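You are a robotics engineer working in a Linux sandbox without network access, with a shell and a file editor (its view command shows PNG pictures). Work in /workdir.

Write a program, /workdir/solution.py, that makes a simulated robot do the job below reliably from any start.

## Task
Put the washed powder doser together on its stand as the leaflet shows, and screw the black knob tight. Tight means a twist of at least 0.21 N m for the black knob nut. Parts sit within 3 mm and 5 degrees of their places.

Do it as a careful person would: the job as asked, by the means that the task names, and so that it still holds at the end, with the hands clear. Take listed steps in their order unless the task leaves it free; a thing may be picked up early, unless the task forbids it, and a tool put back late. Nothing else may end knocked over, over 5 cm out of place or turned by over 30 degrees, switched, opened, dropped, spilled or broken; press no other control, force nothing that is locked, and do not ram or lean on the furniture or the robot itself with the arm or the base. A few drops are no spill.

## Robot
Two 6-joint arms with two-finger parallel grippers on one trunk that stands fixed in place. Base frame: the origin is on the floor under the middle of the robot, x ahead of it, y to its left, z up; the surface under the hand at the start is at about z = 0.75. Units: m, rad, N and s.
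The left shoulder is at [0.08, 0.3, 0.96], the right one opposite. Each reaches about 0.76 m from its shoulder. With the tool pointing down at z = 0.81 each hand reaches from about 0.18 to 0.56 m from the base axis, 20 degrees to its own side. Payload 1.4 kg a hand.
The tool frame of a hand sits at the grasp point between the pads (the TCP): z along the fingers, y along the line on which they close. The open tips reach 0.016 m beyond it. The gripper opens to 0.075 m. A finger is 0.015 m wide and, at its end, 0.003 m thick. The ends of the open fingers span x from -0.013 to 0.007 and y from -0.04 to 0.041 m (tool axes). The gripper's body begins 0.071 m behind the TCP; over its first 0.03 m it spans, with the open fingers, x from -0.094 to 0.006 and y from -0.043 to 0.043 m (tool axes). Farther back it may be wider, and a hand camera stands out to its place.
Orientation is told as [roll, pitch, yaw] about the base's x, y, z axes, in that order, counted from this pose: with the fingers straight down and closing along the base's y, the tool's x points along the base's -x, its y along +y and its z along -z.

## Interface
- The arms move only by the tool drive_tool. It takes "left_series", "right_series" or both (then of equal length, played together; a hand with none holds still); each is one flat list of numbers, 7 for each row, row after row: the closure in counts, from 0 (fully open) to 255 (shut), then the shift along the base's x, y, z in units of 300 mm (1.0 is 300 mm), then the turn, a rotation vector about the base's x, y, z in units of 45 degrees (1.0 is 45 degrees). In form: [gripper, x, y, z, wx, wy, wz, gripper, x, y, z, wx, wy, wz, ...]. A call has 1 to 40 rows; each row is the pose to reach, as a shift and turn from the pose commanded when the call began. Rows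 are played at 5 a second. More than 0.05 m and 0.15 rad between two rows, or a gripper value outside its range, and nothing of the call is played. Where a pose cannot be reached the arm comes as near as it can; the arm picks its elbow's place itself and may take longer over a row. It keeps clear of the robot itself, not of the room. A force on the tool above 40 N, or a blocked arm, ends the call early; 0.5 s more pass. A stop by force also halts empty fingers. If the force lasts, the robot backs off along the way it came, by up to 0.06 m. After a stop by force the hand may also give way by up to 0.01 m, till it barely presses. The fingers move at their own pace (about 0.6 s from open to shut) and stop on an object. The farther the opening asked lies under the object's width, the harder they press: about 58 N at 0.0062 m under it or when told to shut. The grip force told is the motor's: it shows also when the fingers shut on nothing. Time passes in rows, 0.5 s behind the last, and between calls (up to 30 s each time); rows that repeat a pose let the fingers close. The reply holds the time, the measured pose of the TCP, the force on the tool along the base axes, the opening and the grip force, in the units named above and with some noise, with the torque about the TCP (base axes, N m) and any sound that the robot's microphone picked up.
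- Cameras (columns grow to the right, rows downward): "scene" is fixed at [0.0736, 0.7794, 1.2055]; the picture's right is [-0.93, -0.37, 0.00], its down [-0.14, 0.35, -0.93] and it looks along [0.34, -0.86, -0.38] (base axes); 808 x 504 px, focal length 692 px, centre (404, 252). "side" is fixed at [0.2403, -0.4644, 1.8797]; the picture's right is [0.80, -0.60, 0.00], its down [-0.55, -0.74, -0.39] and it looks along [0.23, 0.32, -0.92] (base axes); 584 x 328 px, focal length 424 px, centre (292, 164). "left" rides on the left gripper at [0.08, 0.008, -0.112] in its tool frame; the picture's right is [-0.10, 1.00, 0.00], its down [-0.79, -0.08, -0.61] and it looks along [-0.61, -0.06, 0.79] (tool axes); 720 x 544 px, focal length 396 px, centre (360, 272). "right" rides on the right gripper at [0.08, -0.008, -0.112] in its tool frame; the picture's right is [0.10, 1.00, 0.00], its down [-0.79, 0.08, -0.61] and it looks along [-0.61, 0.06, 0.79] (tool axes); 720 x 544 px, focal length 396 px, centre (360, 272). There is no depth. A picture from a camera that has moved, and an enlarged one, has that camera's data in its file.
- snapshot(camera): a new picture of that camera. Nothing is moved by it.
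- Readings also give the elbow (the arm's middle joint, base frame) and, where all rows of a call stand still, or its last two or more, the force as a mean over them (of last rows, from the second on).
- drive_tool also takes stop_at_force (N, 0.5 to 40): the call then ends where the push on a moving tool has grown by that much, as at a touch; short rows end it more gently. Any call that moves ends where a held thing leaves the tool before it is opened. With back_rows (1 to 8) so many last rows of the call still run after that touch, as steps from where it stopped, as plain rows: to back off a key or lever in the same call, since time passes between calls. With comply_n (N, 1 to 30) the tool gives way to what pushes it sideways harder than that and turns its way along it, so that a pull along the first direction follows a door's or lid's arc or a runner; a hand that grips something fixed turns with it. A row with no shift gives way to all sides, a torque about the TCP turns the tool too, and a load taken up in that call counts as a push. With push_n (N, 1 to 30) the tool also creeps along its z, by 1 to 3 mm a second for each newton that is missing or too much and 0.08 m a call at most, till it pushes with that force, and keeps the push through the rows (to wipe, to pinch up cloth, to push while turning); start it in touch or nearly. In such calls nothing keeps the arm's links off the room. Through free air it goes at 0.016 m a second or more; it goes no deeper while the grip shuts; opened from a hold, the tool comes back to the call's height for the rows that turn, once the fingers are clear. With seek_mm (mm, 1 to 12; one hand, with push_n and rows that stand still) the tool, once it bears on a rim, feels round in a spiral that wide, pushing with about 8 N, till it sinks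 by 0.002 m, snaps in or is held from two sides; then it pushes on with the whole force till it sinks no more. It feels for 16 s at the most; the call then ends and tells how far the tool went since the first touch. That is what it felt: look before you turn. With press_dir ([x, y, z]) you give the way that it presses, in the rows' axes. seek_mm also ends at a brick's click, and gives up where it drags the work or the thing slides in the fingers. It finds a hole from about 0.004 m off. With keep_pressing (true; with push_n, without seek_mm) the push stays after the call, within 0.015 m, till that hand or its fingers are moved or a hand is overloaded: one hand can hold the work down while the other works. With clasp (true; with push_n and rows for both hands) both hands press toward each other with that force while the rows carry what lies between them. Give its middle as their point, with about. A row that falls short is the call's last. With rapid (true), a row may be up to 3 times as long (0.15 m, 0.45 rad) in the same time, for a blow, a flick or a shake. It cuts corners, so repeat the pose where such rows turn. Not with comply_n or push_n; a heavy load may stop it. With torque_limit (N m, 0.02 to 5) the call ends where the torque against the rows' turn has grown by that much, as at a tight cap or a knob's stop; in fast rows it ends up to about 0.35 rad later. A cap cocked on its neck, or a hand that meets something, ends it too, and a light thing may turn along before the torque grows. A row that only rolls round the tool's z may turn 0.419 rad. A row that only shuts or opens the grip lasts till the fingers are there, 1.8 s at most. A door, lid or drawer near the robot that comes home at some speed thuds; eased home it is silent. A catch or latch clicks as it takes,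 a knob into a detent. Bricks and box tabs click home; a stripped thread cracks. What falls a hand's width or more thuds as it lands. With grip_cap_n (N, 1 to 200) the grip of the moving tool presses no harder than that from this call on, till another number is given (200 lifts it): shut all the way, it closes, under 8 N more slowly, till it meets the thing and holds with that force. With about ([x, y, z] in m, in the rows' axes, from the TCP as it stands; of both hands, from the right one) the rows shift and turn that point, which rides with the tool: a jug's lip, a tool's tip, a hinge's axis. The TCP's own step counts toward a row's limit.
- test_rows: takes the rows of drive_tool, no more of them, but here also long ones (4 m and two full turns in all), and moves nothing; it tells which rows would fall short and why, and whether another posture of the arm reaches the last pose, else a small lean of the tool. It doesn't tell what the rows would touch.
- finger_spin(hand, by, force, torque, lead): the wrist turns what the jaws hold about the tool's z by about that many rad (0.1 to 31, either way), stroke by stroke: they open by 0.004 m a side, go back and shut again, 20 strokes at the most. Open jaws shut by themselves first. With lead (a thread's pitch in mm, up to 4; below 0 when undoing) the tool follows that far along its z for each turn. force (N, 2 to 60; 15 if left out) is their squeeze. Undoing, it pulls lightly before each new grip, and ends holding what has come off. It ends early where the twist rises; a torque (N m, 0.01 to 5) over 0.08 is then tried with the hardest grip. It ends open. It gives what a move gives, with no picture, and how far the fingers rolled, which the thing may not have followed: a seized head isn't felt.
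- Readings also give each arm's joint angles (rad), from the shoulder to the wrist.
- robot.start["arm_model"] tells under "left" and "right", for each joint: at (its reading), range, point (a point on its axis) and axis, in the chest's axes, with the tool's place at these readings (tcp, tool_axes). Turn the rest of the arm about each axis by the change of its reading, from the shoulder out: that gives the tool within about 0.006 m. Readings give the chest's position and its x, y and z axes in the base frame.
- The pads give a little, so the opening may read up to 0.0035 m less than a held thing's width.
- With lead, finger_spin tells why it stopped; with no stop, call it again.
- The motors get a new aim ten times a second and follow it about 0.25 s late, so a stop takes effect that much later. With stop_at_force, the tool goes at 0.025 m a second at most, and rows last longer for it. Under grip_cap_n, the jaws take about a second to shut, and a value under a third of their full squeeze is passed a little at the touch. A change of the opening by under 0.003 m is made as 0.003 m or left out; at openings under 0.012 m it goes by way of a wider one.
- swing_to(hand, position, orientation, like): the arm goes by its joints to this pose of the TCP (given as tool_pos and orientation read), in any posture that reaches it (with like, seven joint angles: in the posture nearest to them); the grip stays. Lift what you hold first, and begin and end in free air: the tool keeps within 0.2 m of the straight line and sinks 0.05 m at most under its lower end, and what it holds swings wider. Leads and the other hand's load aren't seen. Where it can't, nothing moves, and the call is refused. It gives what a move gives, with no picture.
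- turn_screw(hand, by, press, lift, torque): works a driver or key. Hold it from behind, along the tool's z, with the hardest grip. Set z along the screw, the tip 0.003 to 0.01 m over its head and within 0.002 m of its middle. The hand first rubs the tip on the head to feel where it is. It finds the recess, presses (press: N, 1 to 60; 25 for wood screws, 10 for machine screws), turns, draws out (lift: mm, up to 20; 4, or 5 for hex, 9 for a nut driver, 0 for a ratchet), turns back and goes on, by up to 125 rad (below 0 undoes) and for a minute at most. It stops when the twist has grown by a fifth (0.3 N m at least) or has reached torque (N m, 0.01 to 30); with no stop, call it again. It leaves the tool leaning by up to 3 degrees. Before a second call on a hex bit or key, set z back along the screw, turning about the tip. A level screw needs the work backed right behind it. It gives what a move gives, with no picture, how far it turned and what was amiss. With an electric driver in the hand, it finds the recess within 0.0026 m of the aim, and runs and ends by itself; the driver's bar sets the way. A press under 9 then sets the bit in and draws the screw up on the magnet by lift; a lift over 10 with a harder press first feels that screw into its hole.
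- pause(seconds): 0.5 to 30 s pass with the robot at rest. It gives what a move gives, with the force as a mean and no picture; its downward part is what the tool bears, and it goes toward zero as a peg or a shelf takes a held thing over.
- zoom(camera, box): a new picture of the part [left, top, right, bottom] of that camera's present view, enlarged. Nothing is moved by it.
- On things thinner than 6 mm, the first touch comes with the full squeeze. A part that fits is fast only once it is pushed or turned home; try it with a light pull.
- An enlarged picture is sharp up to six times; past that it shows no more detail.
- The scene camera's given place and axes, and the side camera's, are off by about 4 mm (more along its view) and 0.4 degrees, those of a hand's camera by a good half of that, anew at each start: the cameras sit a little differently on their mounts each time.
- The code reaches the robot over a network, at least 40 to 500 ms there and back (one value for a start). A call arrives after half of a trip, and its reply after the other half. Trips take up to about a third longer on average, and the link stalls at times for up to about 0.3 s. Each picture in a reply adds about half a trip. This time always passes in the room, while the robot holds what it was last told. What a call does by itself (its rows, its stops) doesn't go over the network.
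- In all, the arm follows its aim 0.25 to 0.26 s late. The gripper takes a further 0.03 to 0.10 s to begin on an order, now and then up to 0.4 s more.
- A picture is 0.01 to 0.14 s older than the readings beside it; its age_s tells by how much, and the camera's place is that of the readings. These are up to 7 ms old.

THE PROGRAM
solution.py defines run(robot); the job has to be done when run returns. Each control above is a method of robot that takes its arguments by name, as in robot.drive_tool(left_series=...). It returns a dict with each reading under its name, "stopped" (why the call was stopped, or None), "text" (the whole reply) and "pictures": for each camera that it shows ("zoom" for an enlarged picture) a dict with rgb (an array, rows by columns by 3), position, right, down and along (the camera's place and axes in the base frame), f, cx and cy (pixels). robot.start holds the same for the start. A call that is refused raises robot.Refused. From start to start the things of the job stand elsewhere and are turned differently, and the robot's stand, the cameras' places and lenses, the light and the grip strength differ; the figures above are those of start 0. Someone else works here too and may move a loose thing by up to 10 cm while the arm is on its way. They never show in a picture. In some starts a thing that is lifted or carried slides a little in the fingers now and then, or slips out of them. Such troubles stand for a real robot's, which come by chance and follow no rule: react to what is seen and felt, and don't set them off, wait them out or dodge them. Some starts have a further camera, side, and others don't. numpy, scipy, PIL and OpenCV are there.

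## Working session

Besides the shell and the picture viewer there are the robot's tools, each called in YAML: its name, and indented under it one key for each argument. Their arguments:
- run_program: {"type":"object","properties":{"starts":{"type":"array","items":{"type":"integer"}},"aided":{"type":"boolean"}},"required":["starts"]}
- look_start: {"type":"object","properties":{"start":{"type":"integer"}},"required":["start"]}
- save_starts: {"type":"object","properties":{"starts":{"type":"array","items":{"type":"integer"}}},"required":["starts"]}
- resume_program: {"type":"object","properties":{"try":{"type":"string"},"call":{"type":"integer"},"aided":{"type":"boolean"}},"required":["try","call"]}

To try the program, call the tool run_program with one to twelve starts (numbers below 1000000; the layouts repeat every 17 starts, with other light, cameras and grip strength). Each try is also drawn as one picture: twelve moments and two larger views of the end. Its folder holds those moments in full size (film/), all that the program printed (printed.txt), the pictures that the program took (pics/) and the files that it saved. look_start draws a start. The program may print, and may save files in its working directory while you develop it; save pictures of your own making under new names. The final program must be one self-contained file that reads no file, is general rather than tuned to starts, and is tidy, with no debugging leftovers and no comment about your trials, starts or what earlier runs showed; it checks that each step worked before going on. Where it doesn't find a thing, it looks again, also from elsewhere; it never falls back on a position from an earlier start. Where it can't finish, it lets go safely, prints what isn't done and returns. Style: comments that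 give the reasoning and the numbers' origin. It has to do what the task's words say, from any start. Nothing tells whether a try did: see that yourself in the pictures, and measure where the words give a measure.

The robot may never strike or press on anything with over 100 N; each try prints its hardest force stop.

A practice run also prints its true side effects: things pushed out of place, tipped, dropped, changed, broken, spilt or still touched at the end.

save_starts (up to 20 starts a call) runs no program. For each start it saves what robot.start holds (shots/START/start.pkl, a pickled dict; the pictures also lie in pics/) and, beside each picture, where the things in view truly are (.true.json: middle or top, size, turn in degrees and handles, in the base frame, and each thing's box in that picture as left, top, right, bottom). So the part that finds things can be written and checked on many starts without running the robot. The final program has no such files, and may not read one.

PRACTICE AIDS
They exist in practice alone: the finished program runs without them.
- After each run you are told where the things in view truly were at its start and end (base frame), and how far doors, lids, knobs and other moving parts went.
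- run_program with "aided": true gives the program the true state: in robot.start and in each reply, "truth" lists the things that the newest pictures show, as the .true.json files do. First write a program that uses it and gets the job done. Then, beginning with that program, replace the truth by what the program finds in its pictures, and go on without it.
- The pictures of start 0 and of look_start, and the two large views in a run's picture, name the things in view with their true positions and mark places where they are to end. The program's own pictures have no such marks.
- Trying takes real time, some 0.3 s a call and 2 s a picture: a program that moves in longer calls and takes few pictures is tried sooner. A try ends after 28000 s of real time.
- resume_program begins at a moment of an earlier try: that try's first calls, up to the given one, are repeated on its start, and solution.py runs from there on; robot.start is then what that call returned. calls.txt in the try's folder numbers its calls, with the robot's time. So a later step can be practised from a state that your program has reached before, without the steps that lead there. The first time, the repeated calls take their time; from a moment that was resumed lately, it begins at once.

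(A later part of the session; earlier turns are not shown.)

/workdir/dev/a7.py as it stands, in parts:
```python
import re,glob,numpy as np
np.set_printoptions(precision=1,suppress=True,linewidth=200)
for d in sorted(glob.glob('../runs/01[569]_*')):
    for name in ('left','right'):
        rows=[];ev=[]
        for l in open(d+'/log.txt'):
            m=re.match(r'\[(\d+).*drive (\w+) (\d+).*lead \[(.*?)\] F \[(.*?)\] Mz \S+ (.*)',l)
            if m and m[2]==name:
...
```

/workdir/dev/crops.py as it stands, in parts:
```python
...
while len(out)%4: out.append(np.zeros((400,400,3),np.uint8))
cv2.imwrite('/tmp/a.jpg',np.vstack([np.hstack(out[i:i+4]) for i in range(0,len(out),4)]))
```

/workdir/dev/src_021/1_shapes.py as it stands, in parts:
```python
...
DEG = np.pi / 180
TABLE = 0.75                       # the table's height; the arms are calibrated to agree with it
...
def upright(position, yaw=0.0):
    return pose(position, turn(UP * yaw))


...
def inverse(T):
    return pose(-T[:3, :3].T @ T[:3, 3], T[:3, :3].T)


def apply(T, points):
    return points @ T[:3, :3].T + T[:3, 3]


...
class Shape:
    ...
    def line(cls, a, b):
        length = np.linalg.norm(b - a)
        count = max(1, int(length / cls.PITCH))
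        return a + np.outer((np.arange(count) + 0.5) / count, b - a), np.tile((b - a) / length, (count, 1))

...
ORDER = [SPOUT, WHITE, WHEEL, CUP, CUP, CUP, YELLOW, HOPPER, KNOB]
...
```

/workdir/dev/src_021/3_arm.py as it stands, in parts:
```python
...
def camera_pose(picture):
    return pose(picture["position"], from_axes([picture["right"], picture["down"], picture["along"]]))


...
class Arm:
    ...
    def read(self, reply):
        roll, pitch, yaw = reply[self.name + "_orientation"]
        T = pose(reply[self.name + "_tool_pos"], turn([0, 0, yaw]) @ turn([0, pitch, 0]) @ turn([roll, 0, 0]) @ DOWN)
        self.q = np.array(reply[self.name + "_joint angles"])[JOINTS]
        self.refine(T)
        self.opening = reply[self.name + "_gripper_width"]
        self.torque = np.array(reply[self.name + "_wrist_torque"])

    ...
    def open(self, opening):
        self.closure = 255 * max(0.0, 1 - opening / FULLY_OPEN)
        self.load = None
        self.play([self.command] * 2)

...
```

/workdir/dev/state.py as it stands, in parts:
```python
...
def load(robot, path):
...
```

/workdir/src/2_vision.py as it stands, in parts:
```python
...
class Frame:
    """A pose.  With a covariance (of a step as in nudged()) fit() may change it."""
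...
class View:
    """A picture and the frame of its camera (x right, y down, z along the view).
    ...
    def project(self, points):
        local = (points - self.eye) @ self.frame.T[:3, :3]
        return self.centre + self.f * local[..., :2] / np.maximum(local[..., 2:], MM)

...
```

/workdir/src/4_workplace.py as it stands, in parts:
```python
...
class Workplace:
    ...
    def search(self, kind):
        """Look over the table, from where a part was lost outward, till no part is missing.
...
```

```bash
cd /workdir && cat src/2_vision.py
```

```text
# --------------------------------------------------------------------------------------- vision

class Frame:
    """A pose.  With a covariance (of a step as in nudged()) fit() may change it."""

    def __init__(self, T, covariance=None):
        self.T = T
        self.expect(T, covariance)

    def expect(self, T, covariance):
        self.T, self.prior, self.covariance = T, T, covariance


def spread(level, height, lean, yaw):
    """The covariance of a pose from its four kinds of standard deviation."""
    return np.diag(np.array([level, level, height, lean, lean, yaw]) ** 2)


class Body:
    """A shape in a frame; several can share one, as the cups share the wheel's."""

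    def __init__(self, shape, frame, offset=np.eye(4), kind=None):
        self.shape, self.frame, self.offset, self.kind = shape, frame, offset, kind

    @property
    def T(self):
        return self.frame.T @ self.offset

    @property
    def middle(self):
        return apply(self.T, self.shape.middle)


class View:
    """A picture and the frame of its camera (x right, y down, z along the view).

    arm and q tell which arm took it at which angles; hands are the bodies of the hands in it.
    """

    def __init__(self, picture, frame, arm=None, hands=()):
        self.frame, self.rgb = frame, picture["rgb"]
        self.arm, self.q, self.hands = arm, arm and arm.q, list(hands)
        self.f, self.centre = picture["f"], np.array([picture["cx"], picture["cy"]]) - 0.5
        self.size = np.array(self.rgb.shape[1::-1])
        # The square root evens out the contrast of edges on dark and on bright things.
        self.image = cv2.GaussianBlur(16 * np.sqrt(self.rgb.astype(np.float32) + 4), (0, 0), 0.8)
        dx, dy = (cv2.Sobel(self.image, cv2.CV_32F, *axis, scale=1 / 8) for axis in ((1, 0), (0, 1)))
        strength = np.sqrt((dx * dx + dy * dy).sum(2))
        self.noise = max(0.7, float(np.percentile(strength[::3, ::3], 30)))
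        # The edges, thinned to their crests, as the cosine and sine of twice their direction.
        cos2, sin2 = (dx * dx - dy * dy).sum(2), 2 * (dx * dy).sum(2)
        angle = np.arctan2(sin2, cos2) / 2
        u, v = np.meshgrid(*(np.arange(n, dtype=np.float32) for n in self.size))
        weight = 1 / (strength ** 2 + (1.5 + 2.5 * self.noise) ** 2)
        for side in (-1, 1):
            weight *= strength >= cv2.remap(strength, u + side * np.cos(angle), v + side * np.sin(angle),
                                            cv2.INTER_LINEAR)
        self.crests, self.maps = np.dstack([cos2 * weight, sin2 * weight]), {}

    @property
    def eye(self):
        return self.frame.T[:3, 3]

    def project(self, points):
        local = (points - self.eye) @ self.frame.T[:3, :3]
        return self.centre + self.f * local[..., :2] / np.maximum(local[..., 2:], MM)

    def shows(self, pixels, border=4):
        return np.all((pixels > border) & (pixels < self.size - 1 - border), axis=-1)

    def scale(self, point):
        """Pixels per metre at a point."""
        return self.f / max((point - self.eye) @ self.frame.T[:3, 2], 0.05)

    def normals(self, points, tangents):
        """The points' pixels, the edges' normals there, and how long the tangents look."""
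        pixels = self.project(points)
        along = (self.project(points + 1e-4 * tangents) - pixels) / 1e-4
        length = np.maximum(np.linalg.norm(along, axis=-1), 1e-9)
        return pixels, along[..., ::-1] * [1, -1] / length[..., None], length

    def nearest_edges(self, pixels, normals, reach):
        """Distance along each normal to the nearest clear edge within reach; nan without one."""
        steps = np.arange(-reach - 1, reach + 1.01, 0.5)
        profile = 0
        for aside in (-2, -1, 0, 1, 2):
            grid = (pixels + aside * normals[:, ::-1] * [1, -1])[:, None] + normals[:, None] * steps[:, None]
            profile = profile + cv2.remap(self.image, grid.astype(np.float32), None, cv2.INTER_LINEAR,
                                          borderMode=cv2.BORDER_REPLICATE) / 5
        slope = np.linalg.norm(profile[:, 2:] - profile[:, :-2], axis=2)
        before, here, after, steps = slope[:, :-2], slope[:, 1:-1], slope[:, 2:], steps[2:-2]
        merit = ((here > before) & (here >= after) & (here > 1.5 + 1.3 * self.noise)) \
            * np.minimum(here, 12) * np.exp(-0.5 * (steps / (0.6 * reach)) ** 2)
        best = np.arange(len(pixels)), merit.argmax(1)
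        between = 0.25 * (before - after)[best] / np.minimum((before - 2 * here + after)[best], -1e-6)
        return np.where(merit[best] > 0, steps[best[1]] + between, np.nan)

    def direction_map(self, blur):
        """The crests smeared over blur pixels, in bytes: a clear edge comes to 50."""
        if blur not in self.maps:
            smeared = 50 * 2.5 * blur * cv2.GaussianBlur(self.crests, (0, 0), blur)
            self.maps[blur] = np.clip(smeared, -127, 127).round().astype(np.int8)
        return self.maps[blur]

    def agreement(self, points, tangents, shifts, blur):
        """For each shift of these edge points, how many of them lie on edges of their direction.

        Plain or speckled ground counts about nothing.
        """
        _, (nx, ny), _ = (x.T for x in self.normals(points + shifts.mean(0), tangents))
        wanted = np.float32(np.c_[nx * nx - ny * ny, 2 * nx * ny] / 50)
        points, shifts = (np.float32(x @ self.frame.T[:3, :3]) for x in (points - self.eye, shifts))
        counts = []
        for some in np.array_split(shifts, 1 + len(shifts) // 500):
            x, y, z = (some[:, k, None] + points[:, k] for k in range(3))
            scale = np.float32(self.f) / np.maximum(z, np.float32(MM))
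            found = cv2.remap(self.direction_map(blur), x * scale + np.float32(self.centre[0]),
                              y * scale + np.float32(self.centre[1]), cv2.INTER_NEAREST)
            counts.append(np.clip(found[..., 0] * wanted[:, 0] + found[..., 1] * wanted[:, 1], -0.5, 1).sum(1))
        return np.concatenate(counts)

    def colour(self, points):
        u, v = np.clip(self.project(points) + 0.5, 0, self.size - 1).astype(int).T
        return np.median(self.rgb[v, u], axis=0)


def unhidden(points, eye, bodies):
    """Which of the points no body hides from the eye."""
    free = np.ones(len(points), bool)
    if not len(points):
        return free
    middle = points.mean(0)
    sight, width = middle - eye, np.linalg.norm(points - middle, axis=1).max()
    for body in bodies:
        nearest = eye + sight * np.clip((body.middle - eye) @ sight / (sight @ sight), 0, 1)
        if np.linalg.norm(body.middle - nearest) > width + body.shape.extent:
            continue
        if free.any():
            to_body = inverse(body.T)
            free[free] = body.shape.thickness(apply(to_body, points[free]), apply(to_body, eye)) < 0.3 * MM
    return free


def bare_table(view, bodies):
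    """A copy of a view without the edges on and round these bodies and the hands."""
    pixels = np.dstack(np.meshgrid(*(np.arange(2, size, 4) for size in view.size)))
    rays = np.dstack([pixels - view.centre, np.full(pixels.shape[:2], view.f)]) @ view.frame.T[:3, :3].T
    points = view.eye + rays * (TABLE - view.eye[2]) / np.minimum(rays[..., 2:], -1)
    bare = unhidden(points.reshape(-1, 3), view.eye, [*bodies, *view.hands]).reshape(pixels.shape[:2])
    bare = cv2.resize(cv2.erode(np.uint8(bare), np.ones((3, 3))), view.rgb.shape[1::-1])
    view = copy.copy(view)
    view.crests, view.maps = view.crests * bare[..., None], {}
    return view


def visible_edges(view, body, scene):
    """Points and tangents, in the body's own axes and 4 pixels apart, on the edges that the view shows.

    Without a scene, all that face the camera are given, hidden or out of the picture as they may be.
    """
    T = body.T
    points, tangents = body.shape.edges(apply(inverse(T), view.eye), 4 / view.scale(body.middle))
    if scene is None:
        keep = unhidden(apply(T, points), view.eye, [body])
    else:
        keep, others = view.shows(view.project(apply(T, points))), [other for other in scene if other is not body]
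        keep[keep] = unhidden(apply(T, points[keep]), view.eye, [body, *others, *view.hands])
    return points[keep], tangents[keep]


def fit(views, bodies, scene=(), reaches=(6, 4, 3, 2, 2)):
    """Move the free frames of cameras and bodies till the bodies' edges lie on the pictures'.

    Bodies in scene only hide things.  Each round looks for edges within its reach (pixels) and
    takes robust least-squares steps.  Returns for each body the share of its edge points that
    lie within a pixel of an edge, and their number.
    """
    frames = list({id(x.frame): x.frame for x in [*views, *bodies] if x.frame.covariance is not None}.values())
    column = {id(frame): slice(6 * k, 6 * k + 6) for k, frame in enumerate(frames)}
    prior = np.zeros((6 * len(frames),) * 2)
    for frame in frames:
        prior[column[id(frame)], column[id(frame)]] = np.linalg.inv(frame.covariance)
    scene = list(bodies) + [b for b in scene if b not in bodies]
    for number, reach in enumerate(reaches):
        if number % 3 == 0:
            seen = [(view, body, *visible_edges(view, body, scene)) for view in views for body in bodies]
        rows, misses, weights = [np.zeros((0, len(prior)))], [[]], [[]]
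        tally = {body: np.zeros(2) for body in bodies}
        for view, body, points, tangents in seen:
            if not len(points):
                continue
            points = apply(body.T, points)
            pixels, normals, length = view.normals(points, tangents @ body.T[:3, :3].T)
            weight = np.clip(length / view.scale(body.middle), 0.2, 1)  # foreshortened edges crowd
            miss = view.nearest_edges(pixels, normals, reach)
            tally[body] += weight[np.abs(miss) < 1].sum(), weight.sum()
            R = view.frame.T[:3, :3]
            local = (points - view.eye) @ R
            pull = np.c_[normals, -(normals * local[:, :2]).sum(1) / local[:, 2]] @ R.T * view.f / local[:, 2:]
            row = np.zeros((len(points), len(prior)))
            for frame, sign in ((body.frame, 1), (view.frame, -1)):
                if id(frame) in column:
                    row[:, column[id(frame)]] += sign * np.c_[pull, cross(points - frame.T[:3, 3], pull)]
            found = np.isfinite(miss)
            rows.append(row[found])
            misses.append(miss[found])
            weights.append(weight[found])
        if not frames:
            continue
        J, miss, weight = np.vstack(rows), np.concatenate(misses), np.concatenate(weights)
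        home = np.concatenate([step_between(frame.T, frame.prior) for frame in frames])
        step = np.zeros(len(prior))
        for _ in range(6):
            # A point counts as good to a pixel or more, since its neighbours' errors are alike.
            w = weight / (1 + ((miss - J @ step) / (0.3 * reach)) ** 2) ** 2 / (0.5 * reach) ** 2
            normal = J.T @ (J * w[:, None]) + prior
            step = np.linalg.solve(normal, J.T @ (w * miss) + prior @ home)
        posterior = np.linalg.inv(normal)
        for frame in frames:
            frame.T = nudged(frame.T, step[column[id(frame)]])
            frame.posterior = posterior[column[id(frame)], column[id(frame)]]
    return {body: (hits / max(count, 1), count) for body, (hits, count) in tally.items()}


def grid(*ranges):
    """All combinations of steps; each range is (reach to either side, step), or 0 for none."""
    axes = [np.arange(-round(r[0] / r[1]), round(r[0] / r[1]) + 1) * r[1] if r else [0.0] for r in ranges]
    return np.stack(np.meshgrid(*axes, indexing="ij"), -1).reshape(-1, len(axes))


def matches(views, bodies, scene, shifts, tolerance, most=160):
    """For each shift of the bodies, the share of their edges that the pictures bear out.

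    tolerance (m) is how far off an edge may be; most is how many points to use in a view.
    """
    hits, count = np.zeros(len(shifts)), 10  # a few stray points are no match
    for view in views:
        edges = [(body.T, *visible_edges(view, body, scene)) for body in bodies]
        points = np.vstack([apply(T, points) for T, points, _ in edges])
        tangents = np.vstack([tangents @ T[:3, :3].T for T, _, tangents in edges])
        if len(points):
            stride = 1 + len(points) // most
            blur = float(2 ** np.round(np.log2(np.clip(tolerance * view.scale(points.mean(0)), 1, 8))))
            hits += view.agreement(points[::stride], tangents[::stride], shifts, blur)
            count += len(points[::stride])
    return hits / count


def slide(views, body, scene, shifts, tolerance, poses=None, most=160):
    """Try a body at all these shifts (of these poses) and leave it where it matches best."""
    best = -1.0, body.frame.T
    for body.frame.T in poses or [body.frame.T]:
        scores = matches(views, [body], scene, shifts, tolerance, most)
        if scores.max() > best[0]:
            best = scores.max(), shifted(body.frame.T, shifts[scores.argmax()])
    body.frame.T = best[1]
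    return best[0]


def register(view, bodies, scene):
    """Correct the pose of a view's camera, up to a centimetre off, by bodies whose places are known."""
    before, shifts = view.frame.T, grid(*[(10 * MM, 1.5 * MM)] * 3)
    best = shifts[matches([view], bodies, scene, shifts, 1.2 * MM, most=500).argmax()]
    view.frame.expect(before, spread(3 * MM, 3 * MM, 0.4 * DEG, 0.4 * DEG))
    view.frame.T = shifted(before, -best)
    fit([view], bodies, scene, reaches=(8, 6, 4))
    for hand in view.hands:  # they are known relative to the camera
        hand.frame.T = view.frame.T @ inverse(before) @ hand.T


def tiles(places, size=0.06):
    """The places in groups over each of which a thing looks about the same."""
    cells = np.floor(places[:, :2] / size) @ [1000, 1]
    order = np.argsort(cells, kind="stable")
    return np.split(places[order], np.flatnonzero(np.diff(cells[order])) + 1) if len(places) else []


def peaks(places, scores, apart, most, least):
    """The best places, no two nearer to each other than apart."""
    scores, found = scores.copy(), []
    while len(found) < most and len(scores) and scores.max() > least:
        found.append(scores.argmax())
        scores[np.linalg.norm(places - places[found[-1]], axis=1) < apart] = -1
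    return found


def ring_places(view, kind, scene, places):
    """Those places on the table where the view shows rings like the ones on a part's top."""
    height, radii = kind.face
    groups = tiles(places[view.shows(view.project(places + UP * height), border=-20)])
    if not groups:
        return []
    around = np.array([heading(a) for a in np.arange(20) * np.pi / 10])
    points = np.vstack([UP * height + radius * around for radius in radii])
    tangents = np.tile(cross(UP, around), (len(radii), 1))
    places = np.vstack(groups)
    blur = 1.0 if view.scale(places.mean(0)) < 1500 else 2.0
    scores = np.concatenate([view.agreement(points, tangents, group, blur) for group in groups]) / len(points)
    found = places[peaks(places, scores, max(radii), 7 if max(radii) < 0.03 else 3, 0.25)]
    return found[unhidden(found + UP * (height + MM), view.eye, [*scene, *view.hands])]


def looks_like(kind, view, body, scene):
    """Whether the colour of a part's top suits its kind, by a wide margin for tinted light."""
    height, radii = kind.face
    radius = {WHITE: 60 * MM, WHEEL: 58 * MM, YELLOW: 58 * MM, KNOB: 10 * MM}.get(kind)
    if radius is None:
        return True
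    points = apply(body.T, Shape.ring(0, 0, height, radius)[0][::4])
    points = points[view.shows(view.project(points)) & unhidden(points, view.eye, [*scene, *view.hands])]
    if len(points) < 5:
        return False
    red, green, blue = view.colour(points)
    return {WHITE: min(red, green, blue) > max(90, 0.6 * max(red, green, blue)),
            WHEEL: blue > 1.5 * red and blue > 1.15 * green,
            YELLOW: red > 1.5 * blue,
            KNOB: max(red, green, blue) < 115}[kind]


def likely_poses(views, kind, trials, tolerance):
    """Scores and poses for a part, the best first.  A trial is a turn and places to try for its middle."""
    guesses = []
    for R, places in trials:
        for group in tiles(places, max(0.06, kind.shape.extent)):
            centre = group.mean(0)
            body = Body(kind.shape, Frame(pose(centre - R @ kind.shape.middle, R)))
            scores = matches(views, [body], None, group - centre, tolerance, most=80)
            guesses.append((scores.max(), shifted(body.T, group[scores.argmax()] - centre)))
    return sorted(guesses, key=lambda guess: -guess[0])


def lying_trials(kind, places, step):
    """The trials for all the ways in which a part can rest on these places of the table."""
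    for lean in (0, *kind.rests):
        for yaw in np.arange(0, 2 * np.pi if 0 < lean < np.pi else kind.period or step, step):
            T = kind.resting(np.zeros(3), lean, yaw)
            yield T[:3, :3], places + apply(T, kind.shape.middle)


def leaning_trials(kind, places, yaw):
    """The trials for a part that has dropped on uneven ground; neighbours' edges are 4 mm apart."""
    step = 4 * MM / kind.girth
    for lean in (*np.arange(0, 36 * DEG, step), *kind.rests):
        for way in np.linspace(0, 2 * np.pi, 1 + int(2 * np.pi * np.sin(lean) / step), endpoint=False):
            yield turn(heading(way) * lean) @ turn(UP * (yaw if lean < 45 * DEG else way)), places


def match_part(views, kind, T, scene, reach, any_yaw=False):
    """Fit a loose part that is within reach of pose T.  Returns it, and fit()'s two figures."""
    body = Body(kind.shape, Frame(T), kind=kind)
    if kind.period and any_yaw:
        turned = [T @ spin(yaw) for yaw in np.arange(0, kind.period, 4 * DEG)]
        slide(views, body, scene, grid((reach, reach / 2), (reach, reach / 2), 0), 2 * MM, turned, most=400)
    # The arms sag differently from posture to posture, so even the table's height is in doubt.
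    step = max(reach / 7, MM)
    slide(views, body, scene, grid((reach, step), (reach, step), (0.8 * reach, step)), 0.8 * step)
    found, fits = body.T, []
    if lean_of(T) < 5 * DEG and T[2, 3] < TABLE + 15 * MM:
        body.frame.expect(upright([*found[:2, 3], TABLE], yaw_of(found)), spread(5 * MM, 3 * MM, 0.8 * DEG, 8 * DEG))
        schedules = [(6, 4, 3, 2, 2) if reach > 5 * MM else (4, 3, 2, 2)]
    else:  # its turn is less certain, but a wide reach may catch reflections
        body.frame.expect(found, spread(5 * MM, 3 * MM, 4 * DEG, 8 * DEG))
        schedules = [(9, 7, 6, 4, 3, 2, 2), (4, 3, 3, 2, 2, 2)]
    for reaches in schedules:
        body.frame.T = found
        fits.append((*fit(views, [body], scene, reaches)[body], body.T))
    share, count, body.frame.T = max(fits, key=lambda result: result[0])
    body.frame.covariance = None
    if count < 25 or not any(looks_like(kind, view, body, scene) for view in views):
        share = 0.0
    return body, share, count


def find_stand(view):
    """The stand's pose for a camera whose own pose may still be 6 degrees off, or None.

    Its top and posts are tried all over the table, turned up to 45 degrees from facing the robot.
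    """
    places = grid((0.2, 6 * MM), (0.42, 6 * MM), 0) + [0.58, 0, TABLE + STAND_HEIGHT]
    places = places[view.shows(view.project(places))]
    if not len(places):
        return None
    middle = places[np.linalg.norm(view.project(places) - view.size * [0.5, 0.25], axis=1).argmin()]
    guesses = []
    for yaw in np.arange(-135, -44, 4) * DEG:
        body = Body(STAND, Frame(upright(middle, yaw)))
        points, tangents = STAND.edges(apply(inverse(body.T), view.eye), 14 / view.scale(middle))
        seen = unhidden(apply(body.T, points), view.eye, [body])
        R = body.T[:3, :3]
        scores = view.agreement(middle + points[seen] @ R.T, tangents[seen] @ R.T, places - middle, 4.0) / seen.sum()
        guesses += [(scores[k], upright(places[k], yaw)) for k in peaks(places, scores, 0.015, 2, 0.05)]
    best = 0.55, None
    for _, T in sorted(guesses, key=lambda guess: -guess[0])[:10]:
        body = Body(STAND, Frame(T, spread(0.03, 0.03, 5 * DEG, 10 * DEG)))
        share, count = fit([view], [body], reaches=(20, 16, 12, 12, 9, 9, 6, 6, 4, 3, 2, 2))[body]
        if share > best[0] and count > 150 and lean_of(body.T) < 12 * DEG:
            best = share, body.T
    return best[1]
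```

```bash
cd /workdir && ls runs/022_start24 | head -40; grep -n "outside\|blocked" runs/022_start24/log.txt | head -5 | cut -c1-600; grep -n "^stand\|stand \[" runs/022_start24/log.txt | head -3 | cut -c1-200; ls runs/022_start24/film; grep -l "something outside" runs/*/log.txt
```

```text
calls.txt
film
film.png
log.txt
ov_031_recheck.jpg
ov_033_recheck.jpg
ov_035_recheck.jpg
ov_037_recheck.jpg
ov_053_adopt.jpg
ov_057_recheck.jpg
ov_064_adopt.jpg
ov_067_adopt.jpg
ov_068_adopt.jpg
ov_071_adopt.jpg
ov_072_adopt.jpg
ov_076_adopt.jpg
ov_079_adopt.jpg
ov_080_adopt.jpg
ov_083_adopt.jpg
ov_084_adopt.jpg
ov_087_adopt.jpg
ov_088_adopt.jpg
ov_092_adopt.jpg
ov_093_adopt.jpg
ov_096_adopt.jpg
ov_097_adopt.jpg
ov_100_adopt.jpg
ov_101_adopt.jpg
ov_104_recheck.jpg
ov_109_adopt.jpg
ov_110_adopt.jpg
ov_113_adopt.jpg
ov_114_adopt.jpg
ov_119_adopt.jpg
ov_123_recheck.jpg
ov_125_recheck.jpg
ov_127_recheck.jpg
ov_134_adopt.jpg
ov_137_adopt.jpg
ov_138_adopt.jpg
344:[188 884s]   drive right 11 t=520 [ 417.8 -474.8 1006.6] w=74.4 g=0 lead [ -70.7  146.9 -158.2 -203.3   16.0  -19.7] F [ 1.1 -0.6  0.9] Mz -0.03 stopped in row 11 (right hand): the arm was blocked (forearm on something outside); the commanded pose is now the measured one stops so far: 1 | stopped in row 11 (right hand): the arm was blocked (forearm on something outside); the commanded pose is now the measured one
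39:[28 70s] stand [602.7  65.3 835.0] yaw -74.6 lean 0.0 [(array([-14.2,  -0.7,   4.0,  20.1,  26.9,  19.9]), array([-0.6, -0.4,  0.3, -1.5, -0.2,  0.3])), (array([ 31.2,   1.8,  -2.9, -42.5,  19.4, -
00_0s.png
01_45s.png
02_90s.png
03_163s.png
04_235s.png
05_320s.png
06_464s.png
07_555s.png
08_725s.png
09_916s.png
10_1004s.png
11_1107s.png
runs/016_start12/log.txt
runs/022_start1/log.txt
runs/022_start22/log.txt
runs/022_start24/log.txt
runs/022_start9/log.txt
```

```bash
cd /workdir && for r in 016_start12 022_start1 022_start22 022_start24 022_start9; do echo == $r; grep "stand \[" runs/$r/log.txt | head -1 | cut -c1-70; grep "something outside" runs/$r/log.txt | sed -e 's/lead.*stopped in row/ .. /' | cut -c1-200 | head -5; done; ls shots | head -30
```

```text
== 016_start12
[28 53s] stand [565.0  56.1 835.0] yaw -77.6 lean 0.0 [(array([ -6.1, 
[478 1170s]   drive right 10 t=982 [ 421.2 -474.8 1002.1] w=74.9  ..  5 (right hand): the arm was blocked (hand on something outside); the commanded pose is now the measured one
== 022_start1
[28 67s] stand [607.2  50.4 835.0] yaw -75.8 lean 0.0 [(array([-20.0, 
[234 859s]   drive right 11 t=568 [ 416.9 -485.2 1009.1] w=74.9 g=0  ..  11 (right hand): the arm was blocked (forearm on something outside); the commanded pose is now the measured one
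[334 1124s]   drive right 10 t=777 [ 309.3 -497.1  998.9] w=74.9 g=0  ..  5 (right hand): the arm was blocked (forearm on something outside); the commanded pose is now the measured one
[337 1143s]   drive right 24 t=790 [ 308.3 -506.8  992.4] w=46.0 g=0  ..  7 (right hand): the arm was blocked (forearm on something outside); the commanded pose is now the measured one
[349 1172s]   drive right 10 t=811 [ 332.7 -512.5  991.3] w=74.9 g=0  ..  10 (right hand): the arm was blocked (forearm on something outside); the commanded pose is now the measured one
[391 1300s]   drive right 11 t=923 [ 333.7 -517.4  979.4] w=74.9 g=0  ..  9 (right hand): the arm was blocked (forearm on something outside); the commanded pose is now the measured one
== 022_start22
[28 70s] stand [603.5  -6.1 835.0] yaw -81.8 lean 0.0 [(array([ 39.0, 
[261 938s]   drive right 11 t=627 [ 419.0 -531.1  988.9] w=75.0 g=0  ..  7 (right hand): the arm was blocked (hand on something outside); the commanded pose is now the measured one
== 022_start24
[28 70s] stand [602.7  65.3 835.0] yaw -74.6 lean 0.0 [(array([-14.2, 
[188 884s]   drive right 11 t=520 [ 417.8 -474.8 1006.6] w=74.4 g=0  ..  11 (right hand): the arm was blocked (forearm on something outside); the commanded pose is now the measured one
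== 022_start9
[28 74s] stand [573.2   5.5 835.0] yaw -81.1 lean 0.0 [(array([ -2.9, 
[199 905s]   drive right 10 t=575 [ 316.9 -508.5  996.4] w=74.7 g=0  ..  5 (right hand): the arm was blocked (forearm on something outside); the commanded pose is now the measured one
[203 918s]   drive right 35 t=584 [ 317.7 -507.3  996.6] w=49.8 g=0  ..  6 (right hand): the arm was blocked (forearm on something outside); the commanded pose is now the measured one
[241 985s]   drive right 10 t=667 [ 312.5 -504.7 1000.2] w=74.7 g=0  ..  5 (right hand): the arm was blocked (forearm on something outside); the commanded pose is now the measured one
[269 1040s]   drive right 25 t=728 [ 336.2 -519.5  982.3] w=74.7 g=0  ..  6 (right hand): the arm was blocked (forearm on something outside); the commanded pose is now the measured one
0
1
10
11
12
13
14
15
16
2
3
4
5
6
7
8
9
```

View /workdir/runs/022_start24/film.png

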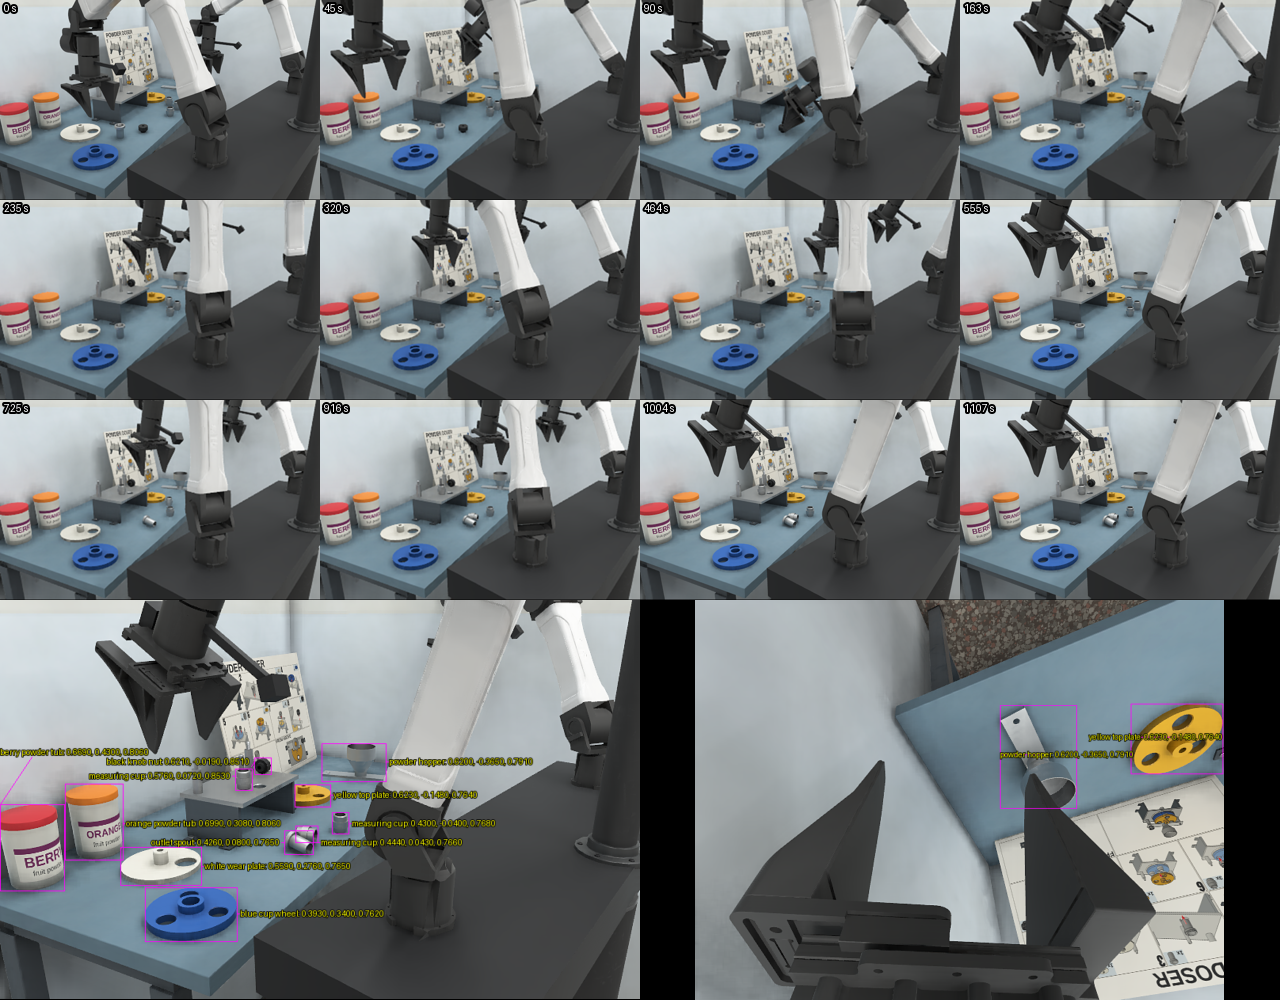

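```bash
cd /workdir && ls shots/0 shots/0/pics; for i in $(seq 0 16); do ls shots/$i/pics | grep -c side.png; done | tr '\n' ' '; python3 -c "
import json
d=json.load(open('shots/0/pics/000_scene.true.json'))
print(json.dumps(d)[:1800])"; cat dev/off.py dev/util.py | head -120; cat dev/state.py | head -120
```

```text
shots/0:
pics
start.pkl

shots/0/pics:
000_left.json
000_left.png
000_left.true.json
000_right.json
000_right.png
000_right.true.json
000_scene.json
000_scene.png
000_scene.true.json
000_side.json
000_side.png
000_side.true.json
1 1 1 1 1 1 1 1 1 1 1 1 1 1 1 1 1 {"time_s": 0.0, "things": [{"name": "outlet spout", "centre": [0.386, 0.071, 0.772], "size": [0.034, 0.034, 0.044], "yaw": -69.0, "tilt": 0, "foot_top_z": [0.75, 0.794], "box": [360, 324, 387, 364]}, {"name": "white wear plate", "centre": [0.59, 0.178, 0.765], "size": [0.128, 0.128, 0.03], "yaw": -64.0, "tilt": 0, "foot_top_z": [0.75, 0.78], "box": [134, 342, 228, 400]}, {"name": "blue cup wheel", "centre": [0.456, 0.236, 0.762], "size": [0.124, 0.124, 0.023], "yaw": -83.0, "tilt": 0, "foot_top_z": [0.75, 0.773], "box": [198, 380, 313, 455]}, {"name": "measuring cup", "centre": [0.44, -0.146, 0.768], "size": [0.032, 0.032, 0.035], "yaw": -95.0, "tilt": 0, "foot_top_z": [0.75, 0.785], "box": [387, 264, 407, 291]}, {"name": "measuring cup", "centre": [0.41, -0.291, 0.768], "size": [0.032, 0.032, 0.035], "yaw": -80.0, "tilt": 0, "foot_top_z": [0.75, 0.785], "box": [435, 237, 453, 260]}, {"name": "measuring cup", "centre": [0.423, -0.345, 0.768], "size": [0.032, 0.032, 0.035], "yaw": -77.0, "tilt": 0, "foot_top_z": [0.75, 0.785], "box": [438, 226, 456, 246]}, {"name": "yellow top plate", "centre": [0.577, -0.307, 0.764], "size": [0.124, 0.124, 0.028], "yaw": -113.0, "tilt": 0, "foot_top_z": [0.75, 0.778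], "box": [358, 225, 394, 255]}, {"name": "powder hopper", "centre": [0.548, -0.474, 0.791], "size": [0.2, 0.073, 0.082], "yaw": -2.0, "tilt": 0, "foot_top_z": [0.75, 0.832], "box": [359, 173, 457, 226]}, {"name": "black knob nut", "centre": [0.457, 0.0, 0.761], "size": [0.032, 0.032, 0.022], "yaw": 116.0, "tilt": 0, "foot_top_z": [0.75, 0.772], "box": [336, 307, 359, 329]}, {"name": "leaflet", "centre": [0.73, -0.394, 0.899], "size": [0.42, 0.105, 0.298], "yaw": -91.0, "tilt": 0, "foot_top_z": [0.75, 1.048], "box": [242, 56, 376, 240]}, {"name": "berry powder tub", "centre":
import os, glob
os.environ["OFFLINE"] = "1"
for _f in sorted(glob.glob("/workdir/src/*.py")) + ["/workdir/dev/hooks.py"]:
    exec(compile(open(_f).read(), _f, "exec"))
class Fake:
    Refused = RuntimeError
    def __init__(s, n): s.start = pickle.load(open(f"/workdir/shots/{n}/start.pkl", "rb"))
import json
from PIL import Image
class R: Refused=RuntimeError; start=None
def pic(path):
    p=json.load(open(path+'.json')); p['rgb']=np.array(Image.open(path+'.png').convert('RGB')); return p
def view_of(job,path,arm=None,opening=None):
    p=pic(path); arm=arm or job.arms['right' in path]
    T=camera_pose(p)@inverse(arm.given_mount)
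    q=arm.unchain(T,arm.q)
    if q is None or arm.leeway(q)<-.3: q=arm.unchain(T,arm.angles(T,slack=1))
    arm.q=q
    if opening: arm.opening=opening
    return View(p,Frame(arm.pose@arm.mount),arm,job.hands())
def kept(job, path):
    d = pickle.load(open(path, "rb"))
    for a, q, o in zip(job.arms, d["qs"], d["openings"]): a.q, a.opening = q, o
    return View(dict(rgb=cv2.imdecode(d["png"], 1), f=d["f"], cx=d["cx"], cy=d["cy"]), Frame(d["T"]), job.arms[d["arm"]], job.hands())
KINDS = {k.name: k for k in ORDER}
def save(job, tag):
    if os.environ.get("OFFLINE"): return
    wheel = next((b for b in job.fitted if b.kind is WHEEL), None)
    B = lambda b: b and (b.kind.name, b.frame.T, b.offset, bool(wheel and b is not wheel and b.frame is wheel.frame))
    D = dict(calls=CALLS[0], stand=job.stand.T, loose=[B(b) for b in job.loose], fitted=[B(b) for b in job.fitted], lost=B(job.lost),
             sight=[(job.arms.index(s[0]), *s[1:]) for s in job.sightings], start={k: v for k, v in job.arms[0].robot.start.items()},
             arms=[{k: (B(v) if k == "load" else v) for k, v in vars(a).items() if k not in ("robot", "lens")} for a in job.arms])
    D["start"] = dict(D["start"], pictures={k: v for k, v in D["start"]["pictures"].items() if k in ("left", "right")})
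    pickle.dump(D, open("state_%s.pkl" % tag, "wb"))
    note("CHECKPOINT", tag, "call", CALLS[0])
def load(robot, path):
    D = pickle.load(open(path, "rb"))
    robot = Counted(robot); robot.start = D["start"]; CALLS[0] = D["calls"]
    job = Job(robot)
    def B(b):
        if not b: return b
        if len(b) == 2: return Body(KINDS[b[0]].shape, Frame(b[1]), kind=KINDS[b[0]])
        return Body(KINDS[b[0]].shape, next(x.frame for x in job.fitted if x.kind is WHEEL) if b[3] else Frame(b[1]), b[2], KINDS[b[0]])
    job.stand = Body(STAND, Frame(D["stand"])); job.backdrop = Body(BACKDROP, job.stand.frame)
    job.loose = [B(b) for b in D["loose"]]; job.lost = B(D.get("lost"))
    for b in D["fitted"]: job.fitted.append(B(b))
    job.sightings = [(job.arms[s[0]], *s[1:]) for s in D["sight"]]
    for a, d in zip(job.arms, D["arms"]):
        vars(a).update(d); a.load = B(a.load)
    return job
```

```bash
cd /workdir/dev && cat > t20.py <<'EOF'
exec(open('off.py').read())
import json
tiles_=[]
for n in range(17):
    st=pickle.load(open(f'/workdir/shots/{n}/start.pkl','rb'))
    th={}
    for cam in ('scene','side','left','right'):
        for t in json.load(open(f'/workdir/shots/{n}/pics/000_{cam}.true.json'))['things']:
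            th[(t['name'],tuple(t['centre']))]=t
    S=[t for t in th.values() if 'stand' in t['name']][0]
    T=upright([*S['centre'][:2],TABLE],S['yaw']*DEG)
    L=[t for t in th.values() if 'leaflet' in t['name']][0]
    H=[t for t in th.values() if 'hopper' in t['name']][0]
    print(n,S['centre'][:2],S['yaw'],'leaflet',(apply(inverse(T),np.array(L['centre']))[:2]*1000).round(),L['yaw']-S['yaw'],'hopper',(apply(inverse(T),np.array(H['centre']))[:2]*1000).round(),H['yaw']-S['yaw'], 'xrange',[int(f(apply(inverse(T),np.array(t['centre']))[0]*1000 for t in th.values() if t['name'] in [k.name for k in ORDER])) for f in (min,max)])
    p=st['pictures']['side']; v=View(p,Frame(camera_pose(p)))
    xs=np.arange(-0.8,0.8,0.004); ys=np.arange(0.4,-0.45,-0.004)
    X,Y=np.meshgrid(xs,ys); P=apply(T,np.dstack([X,Y,0*X]))
    uv=v.project(P).astype(np.float32)
    im=cv2.remap(p['rgb'],uv,None,cv2.INTER_LINEAR)
    for x in (-0.5,0,0.5,0.6): cv2.line(im,(int((x+0.8)/0.004),0),(int((x+0.8)/0.004),300),(255,0,0),1)
    for y in (-0.25,0.25): cv2.line(im,(0,int((0.4-y)/0.004)),(400,int((0.4-y)/0.004)),(255,0,0),1)
    cv2.putText(im,str(n),(5,20),0,0.6,(255,255,0),2)
    tiles_.append(im)
tiles_+= [0*tiles_[0]]*3
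cv2.imwrite('/tmp/a.jpg',np.vstack([np.hstack(tiles_[k:k+4]) for k in range(0,20,4)])[...,::-1])
EOF
python3 t20.py
```

```text
Traceback (most recent call last):
  File "/workdir/dev/t20.py", line 10, in <module>
    S=[t for t in th.values() if 'stand' in t['name']][0]
      ~~~~~~~~~~~~~~~~~~~~~~~~~~~~~~~~~~~~~~~~~~~~~~~~^^^
IndexError: list index out of range
```

View /tmp/a.jpg

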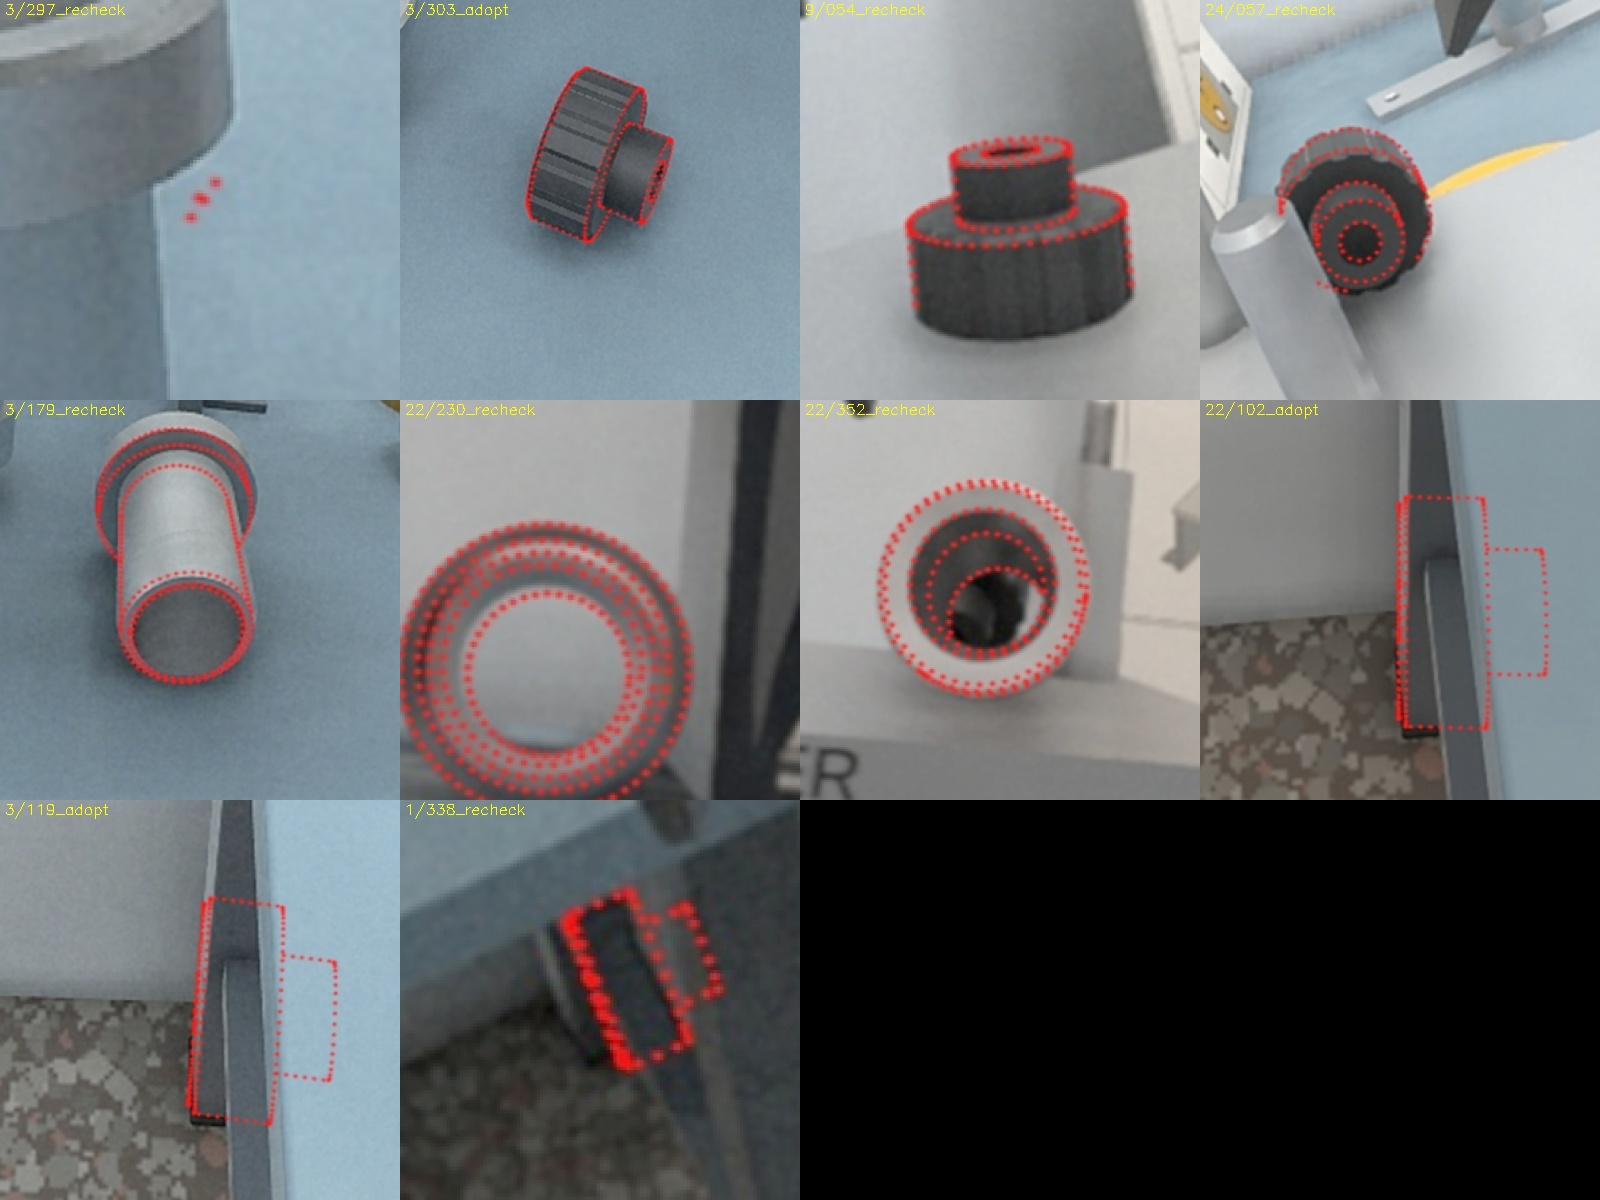

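```bash
cd /workdir/dev && python3 - <<'EOF'
s=open('t20.py').read()
s=s.replace("""    S=[t for t in th.values() if 'stand' in t['name']][0]
""","""    import re
    for f in sorted(glob.glob(f'/workdir/runs/*_start{n}/log.txt')+glob.glob(f'/workdir/runs/*_start{n}/printed.txt'))[::-1]:
        m=re.search(r'\\] stand \\[\\s*([-\\d.]+)\\s+([-\\d.]+)\\s+[\\d.]+\\] yaw ([-\\d.]+)',open(f).read())
        if m: break
    if not m: print(n,'none'); continue
    S=dict(centre=[float(m[1])/1000,float(m[2])/1000],yaw=float(m[3]))
""").replace("tiles_+= [0*tiles_[0]]*3","tiles_+= [0*tiles_[0]]*(20-len(tiles_))")
open('t20.py','w').write(s)
EOF
python3 t20.py
```

```text
0 [0.5732999999999999, -0.09090000000000001] -92.6 leaflet [296.0 170.0] 1.5999999999999943 hopper [384.0  -8.0] 90.6 xrange [-321, 383]
1 [0.6072000000000001, 0.0504] -75.8 leaflet [329.0 151.0] -1.2000000000000028 hopper [422.0 -44.0] 102.8 xrange [-304, 422]
2 [0.5362, -0.1972] -102.6 leaflet [263.0 155.0] 1.5999999999999943 hopper [364.0 -72.0] 79.6 xrange [-321, 364]
3 [0.5868, -0.1] -92.2 leaflet [313.0 163.0] 0.20000000000000284 hopper [381.0 -56.0] 97.2 xrange [-335, 381]
4 [0.5917, 0.0573] -76.0 leaflet [334.0 154.0] -1.0 hopper [380.0 -76.0] 97.0 xrange [-312, 380]
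5 [0.6032000000000001, -0.005900000000000001] -81.8 leaflet [295.0 170.0] 1.7999999999999972 hopper [378.0 -67.0] 97.8 xrange [-325, 378]
6 [0.574, -0.1603] -97.5 leaflet [271.0 151.0] 2.5 hopper [370.0 -48.0] 79.5 xrange [-331, 370]
7 [0.6027, 0.06570000000000001] -74.5 leaflet [338.0 138.0] 0.5 hopper [420.0 -98.0] 97.5 xrange [-320, 419]
8 [0.5796, -0.0968] -89.7 leaflet [326.0 141.0] -1.2999999999999972 hopper [ 403.0 -102.0] 93.7 xrange [-312, 402]
9 [0.5732, 0.0055] -81.1 leaflet [332.0 157.0] -0.9000000000000057 hopper [362.0 -88.0] 92.1 xrange [-307, 362]
10 [0.5376000000000001, -0.2067] -101.7 leaflet [298.0 167.0] 0.7000000000000028 hopper [402.0 -15.0] 97.7 xrange [-326, 401]
11 [0.5601, -0.2206] -103.8 leaflet [325.0 149.0] 0.7999999999999972 hopper [390.0 -32.0] 94.8 xrange [-317, 390]
12 [0.5648, 0.0564] -77.6 leaflet [341.0 163.0] -0.4000000000000057 hopper [415.0 -44.0] 94.6 xrange [-321, 414]
13 [0.5811000000000001, 0.0767] -74.8 leaflet [355.0 147.0] -3.200000000000003 hopper [ 400.0 -109.0] 94.8 xrange [-306, 400]
14 [0.5731, 0.024] -79.4 leaflet [314.0 165.0] 0.4000000000000057 hopper [397.0 -47.0] 74.4 xrange [-315, 397]
15 [0.5546, -0.0843] -91.5 leaflet [307.0 166.0] -0.5 hopper [385.0 -53.0] 96.5 xrange [-332, 385]
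16 [0.5882999999999999, -0.12179999999999999] -93.5 leaflet [303.0 165.0] 1.5 hopper [383.0 -63.0] 87.5 xrange [-323, 382]
```

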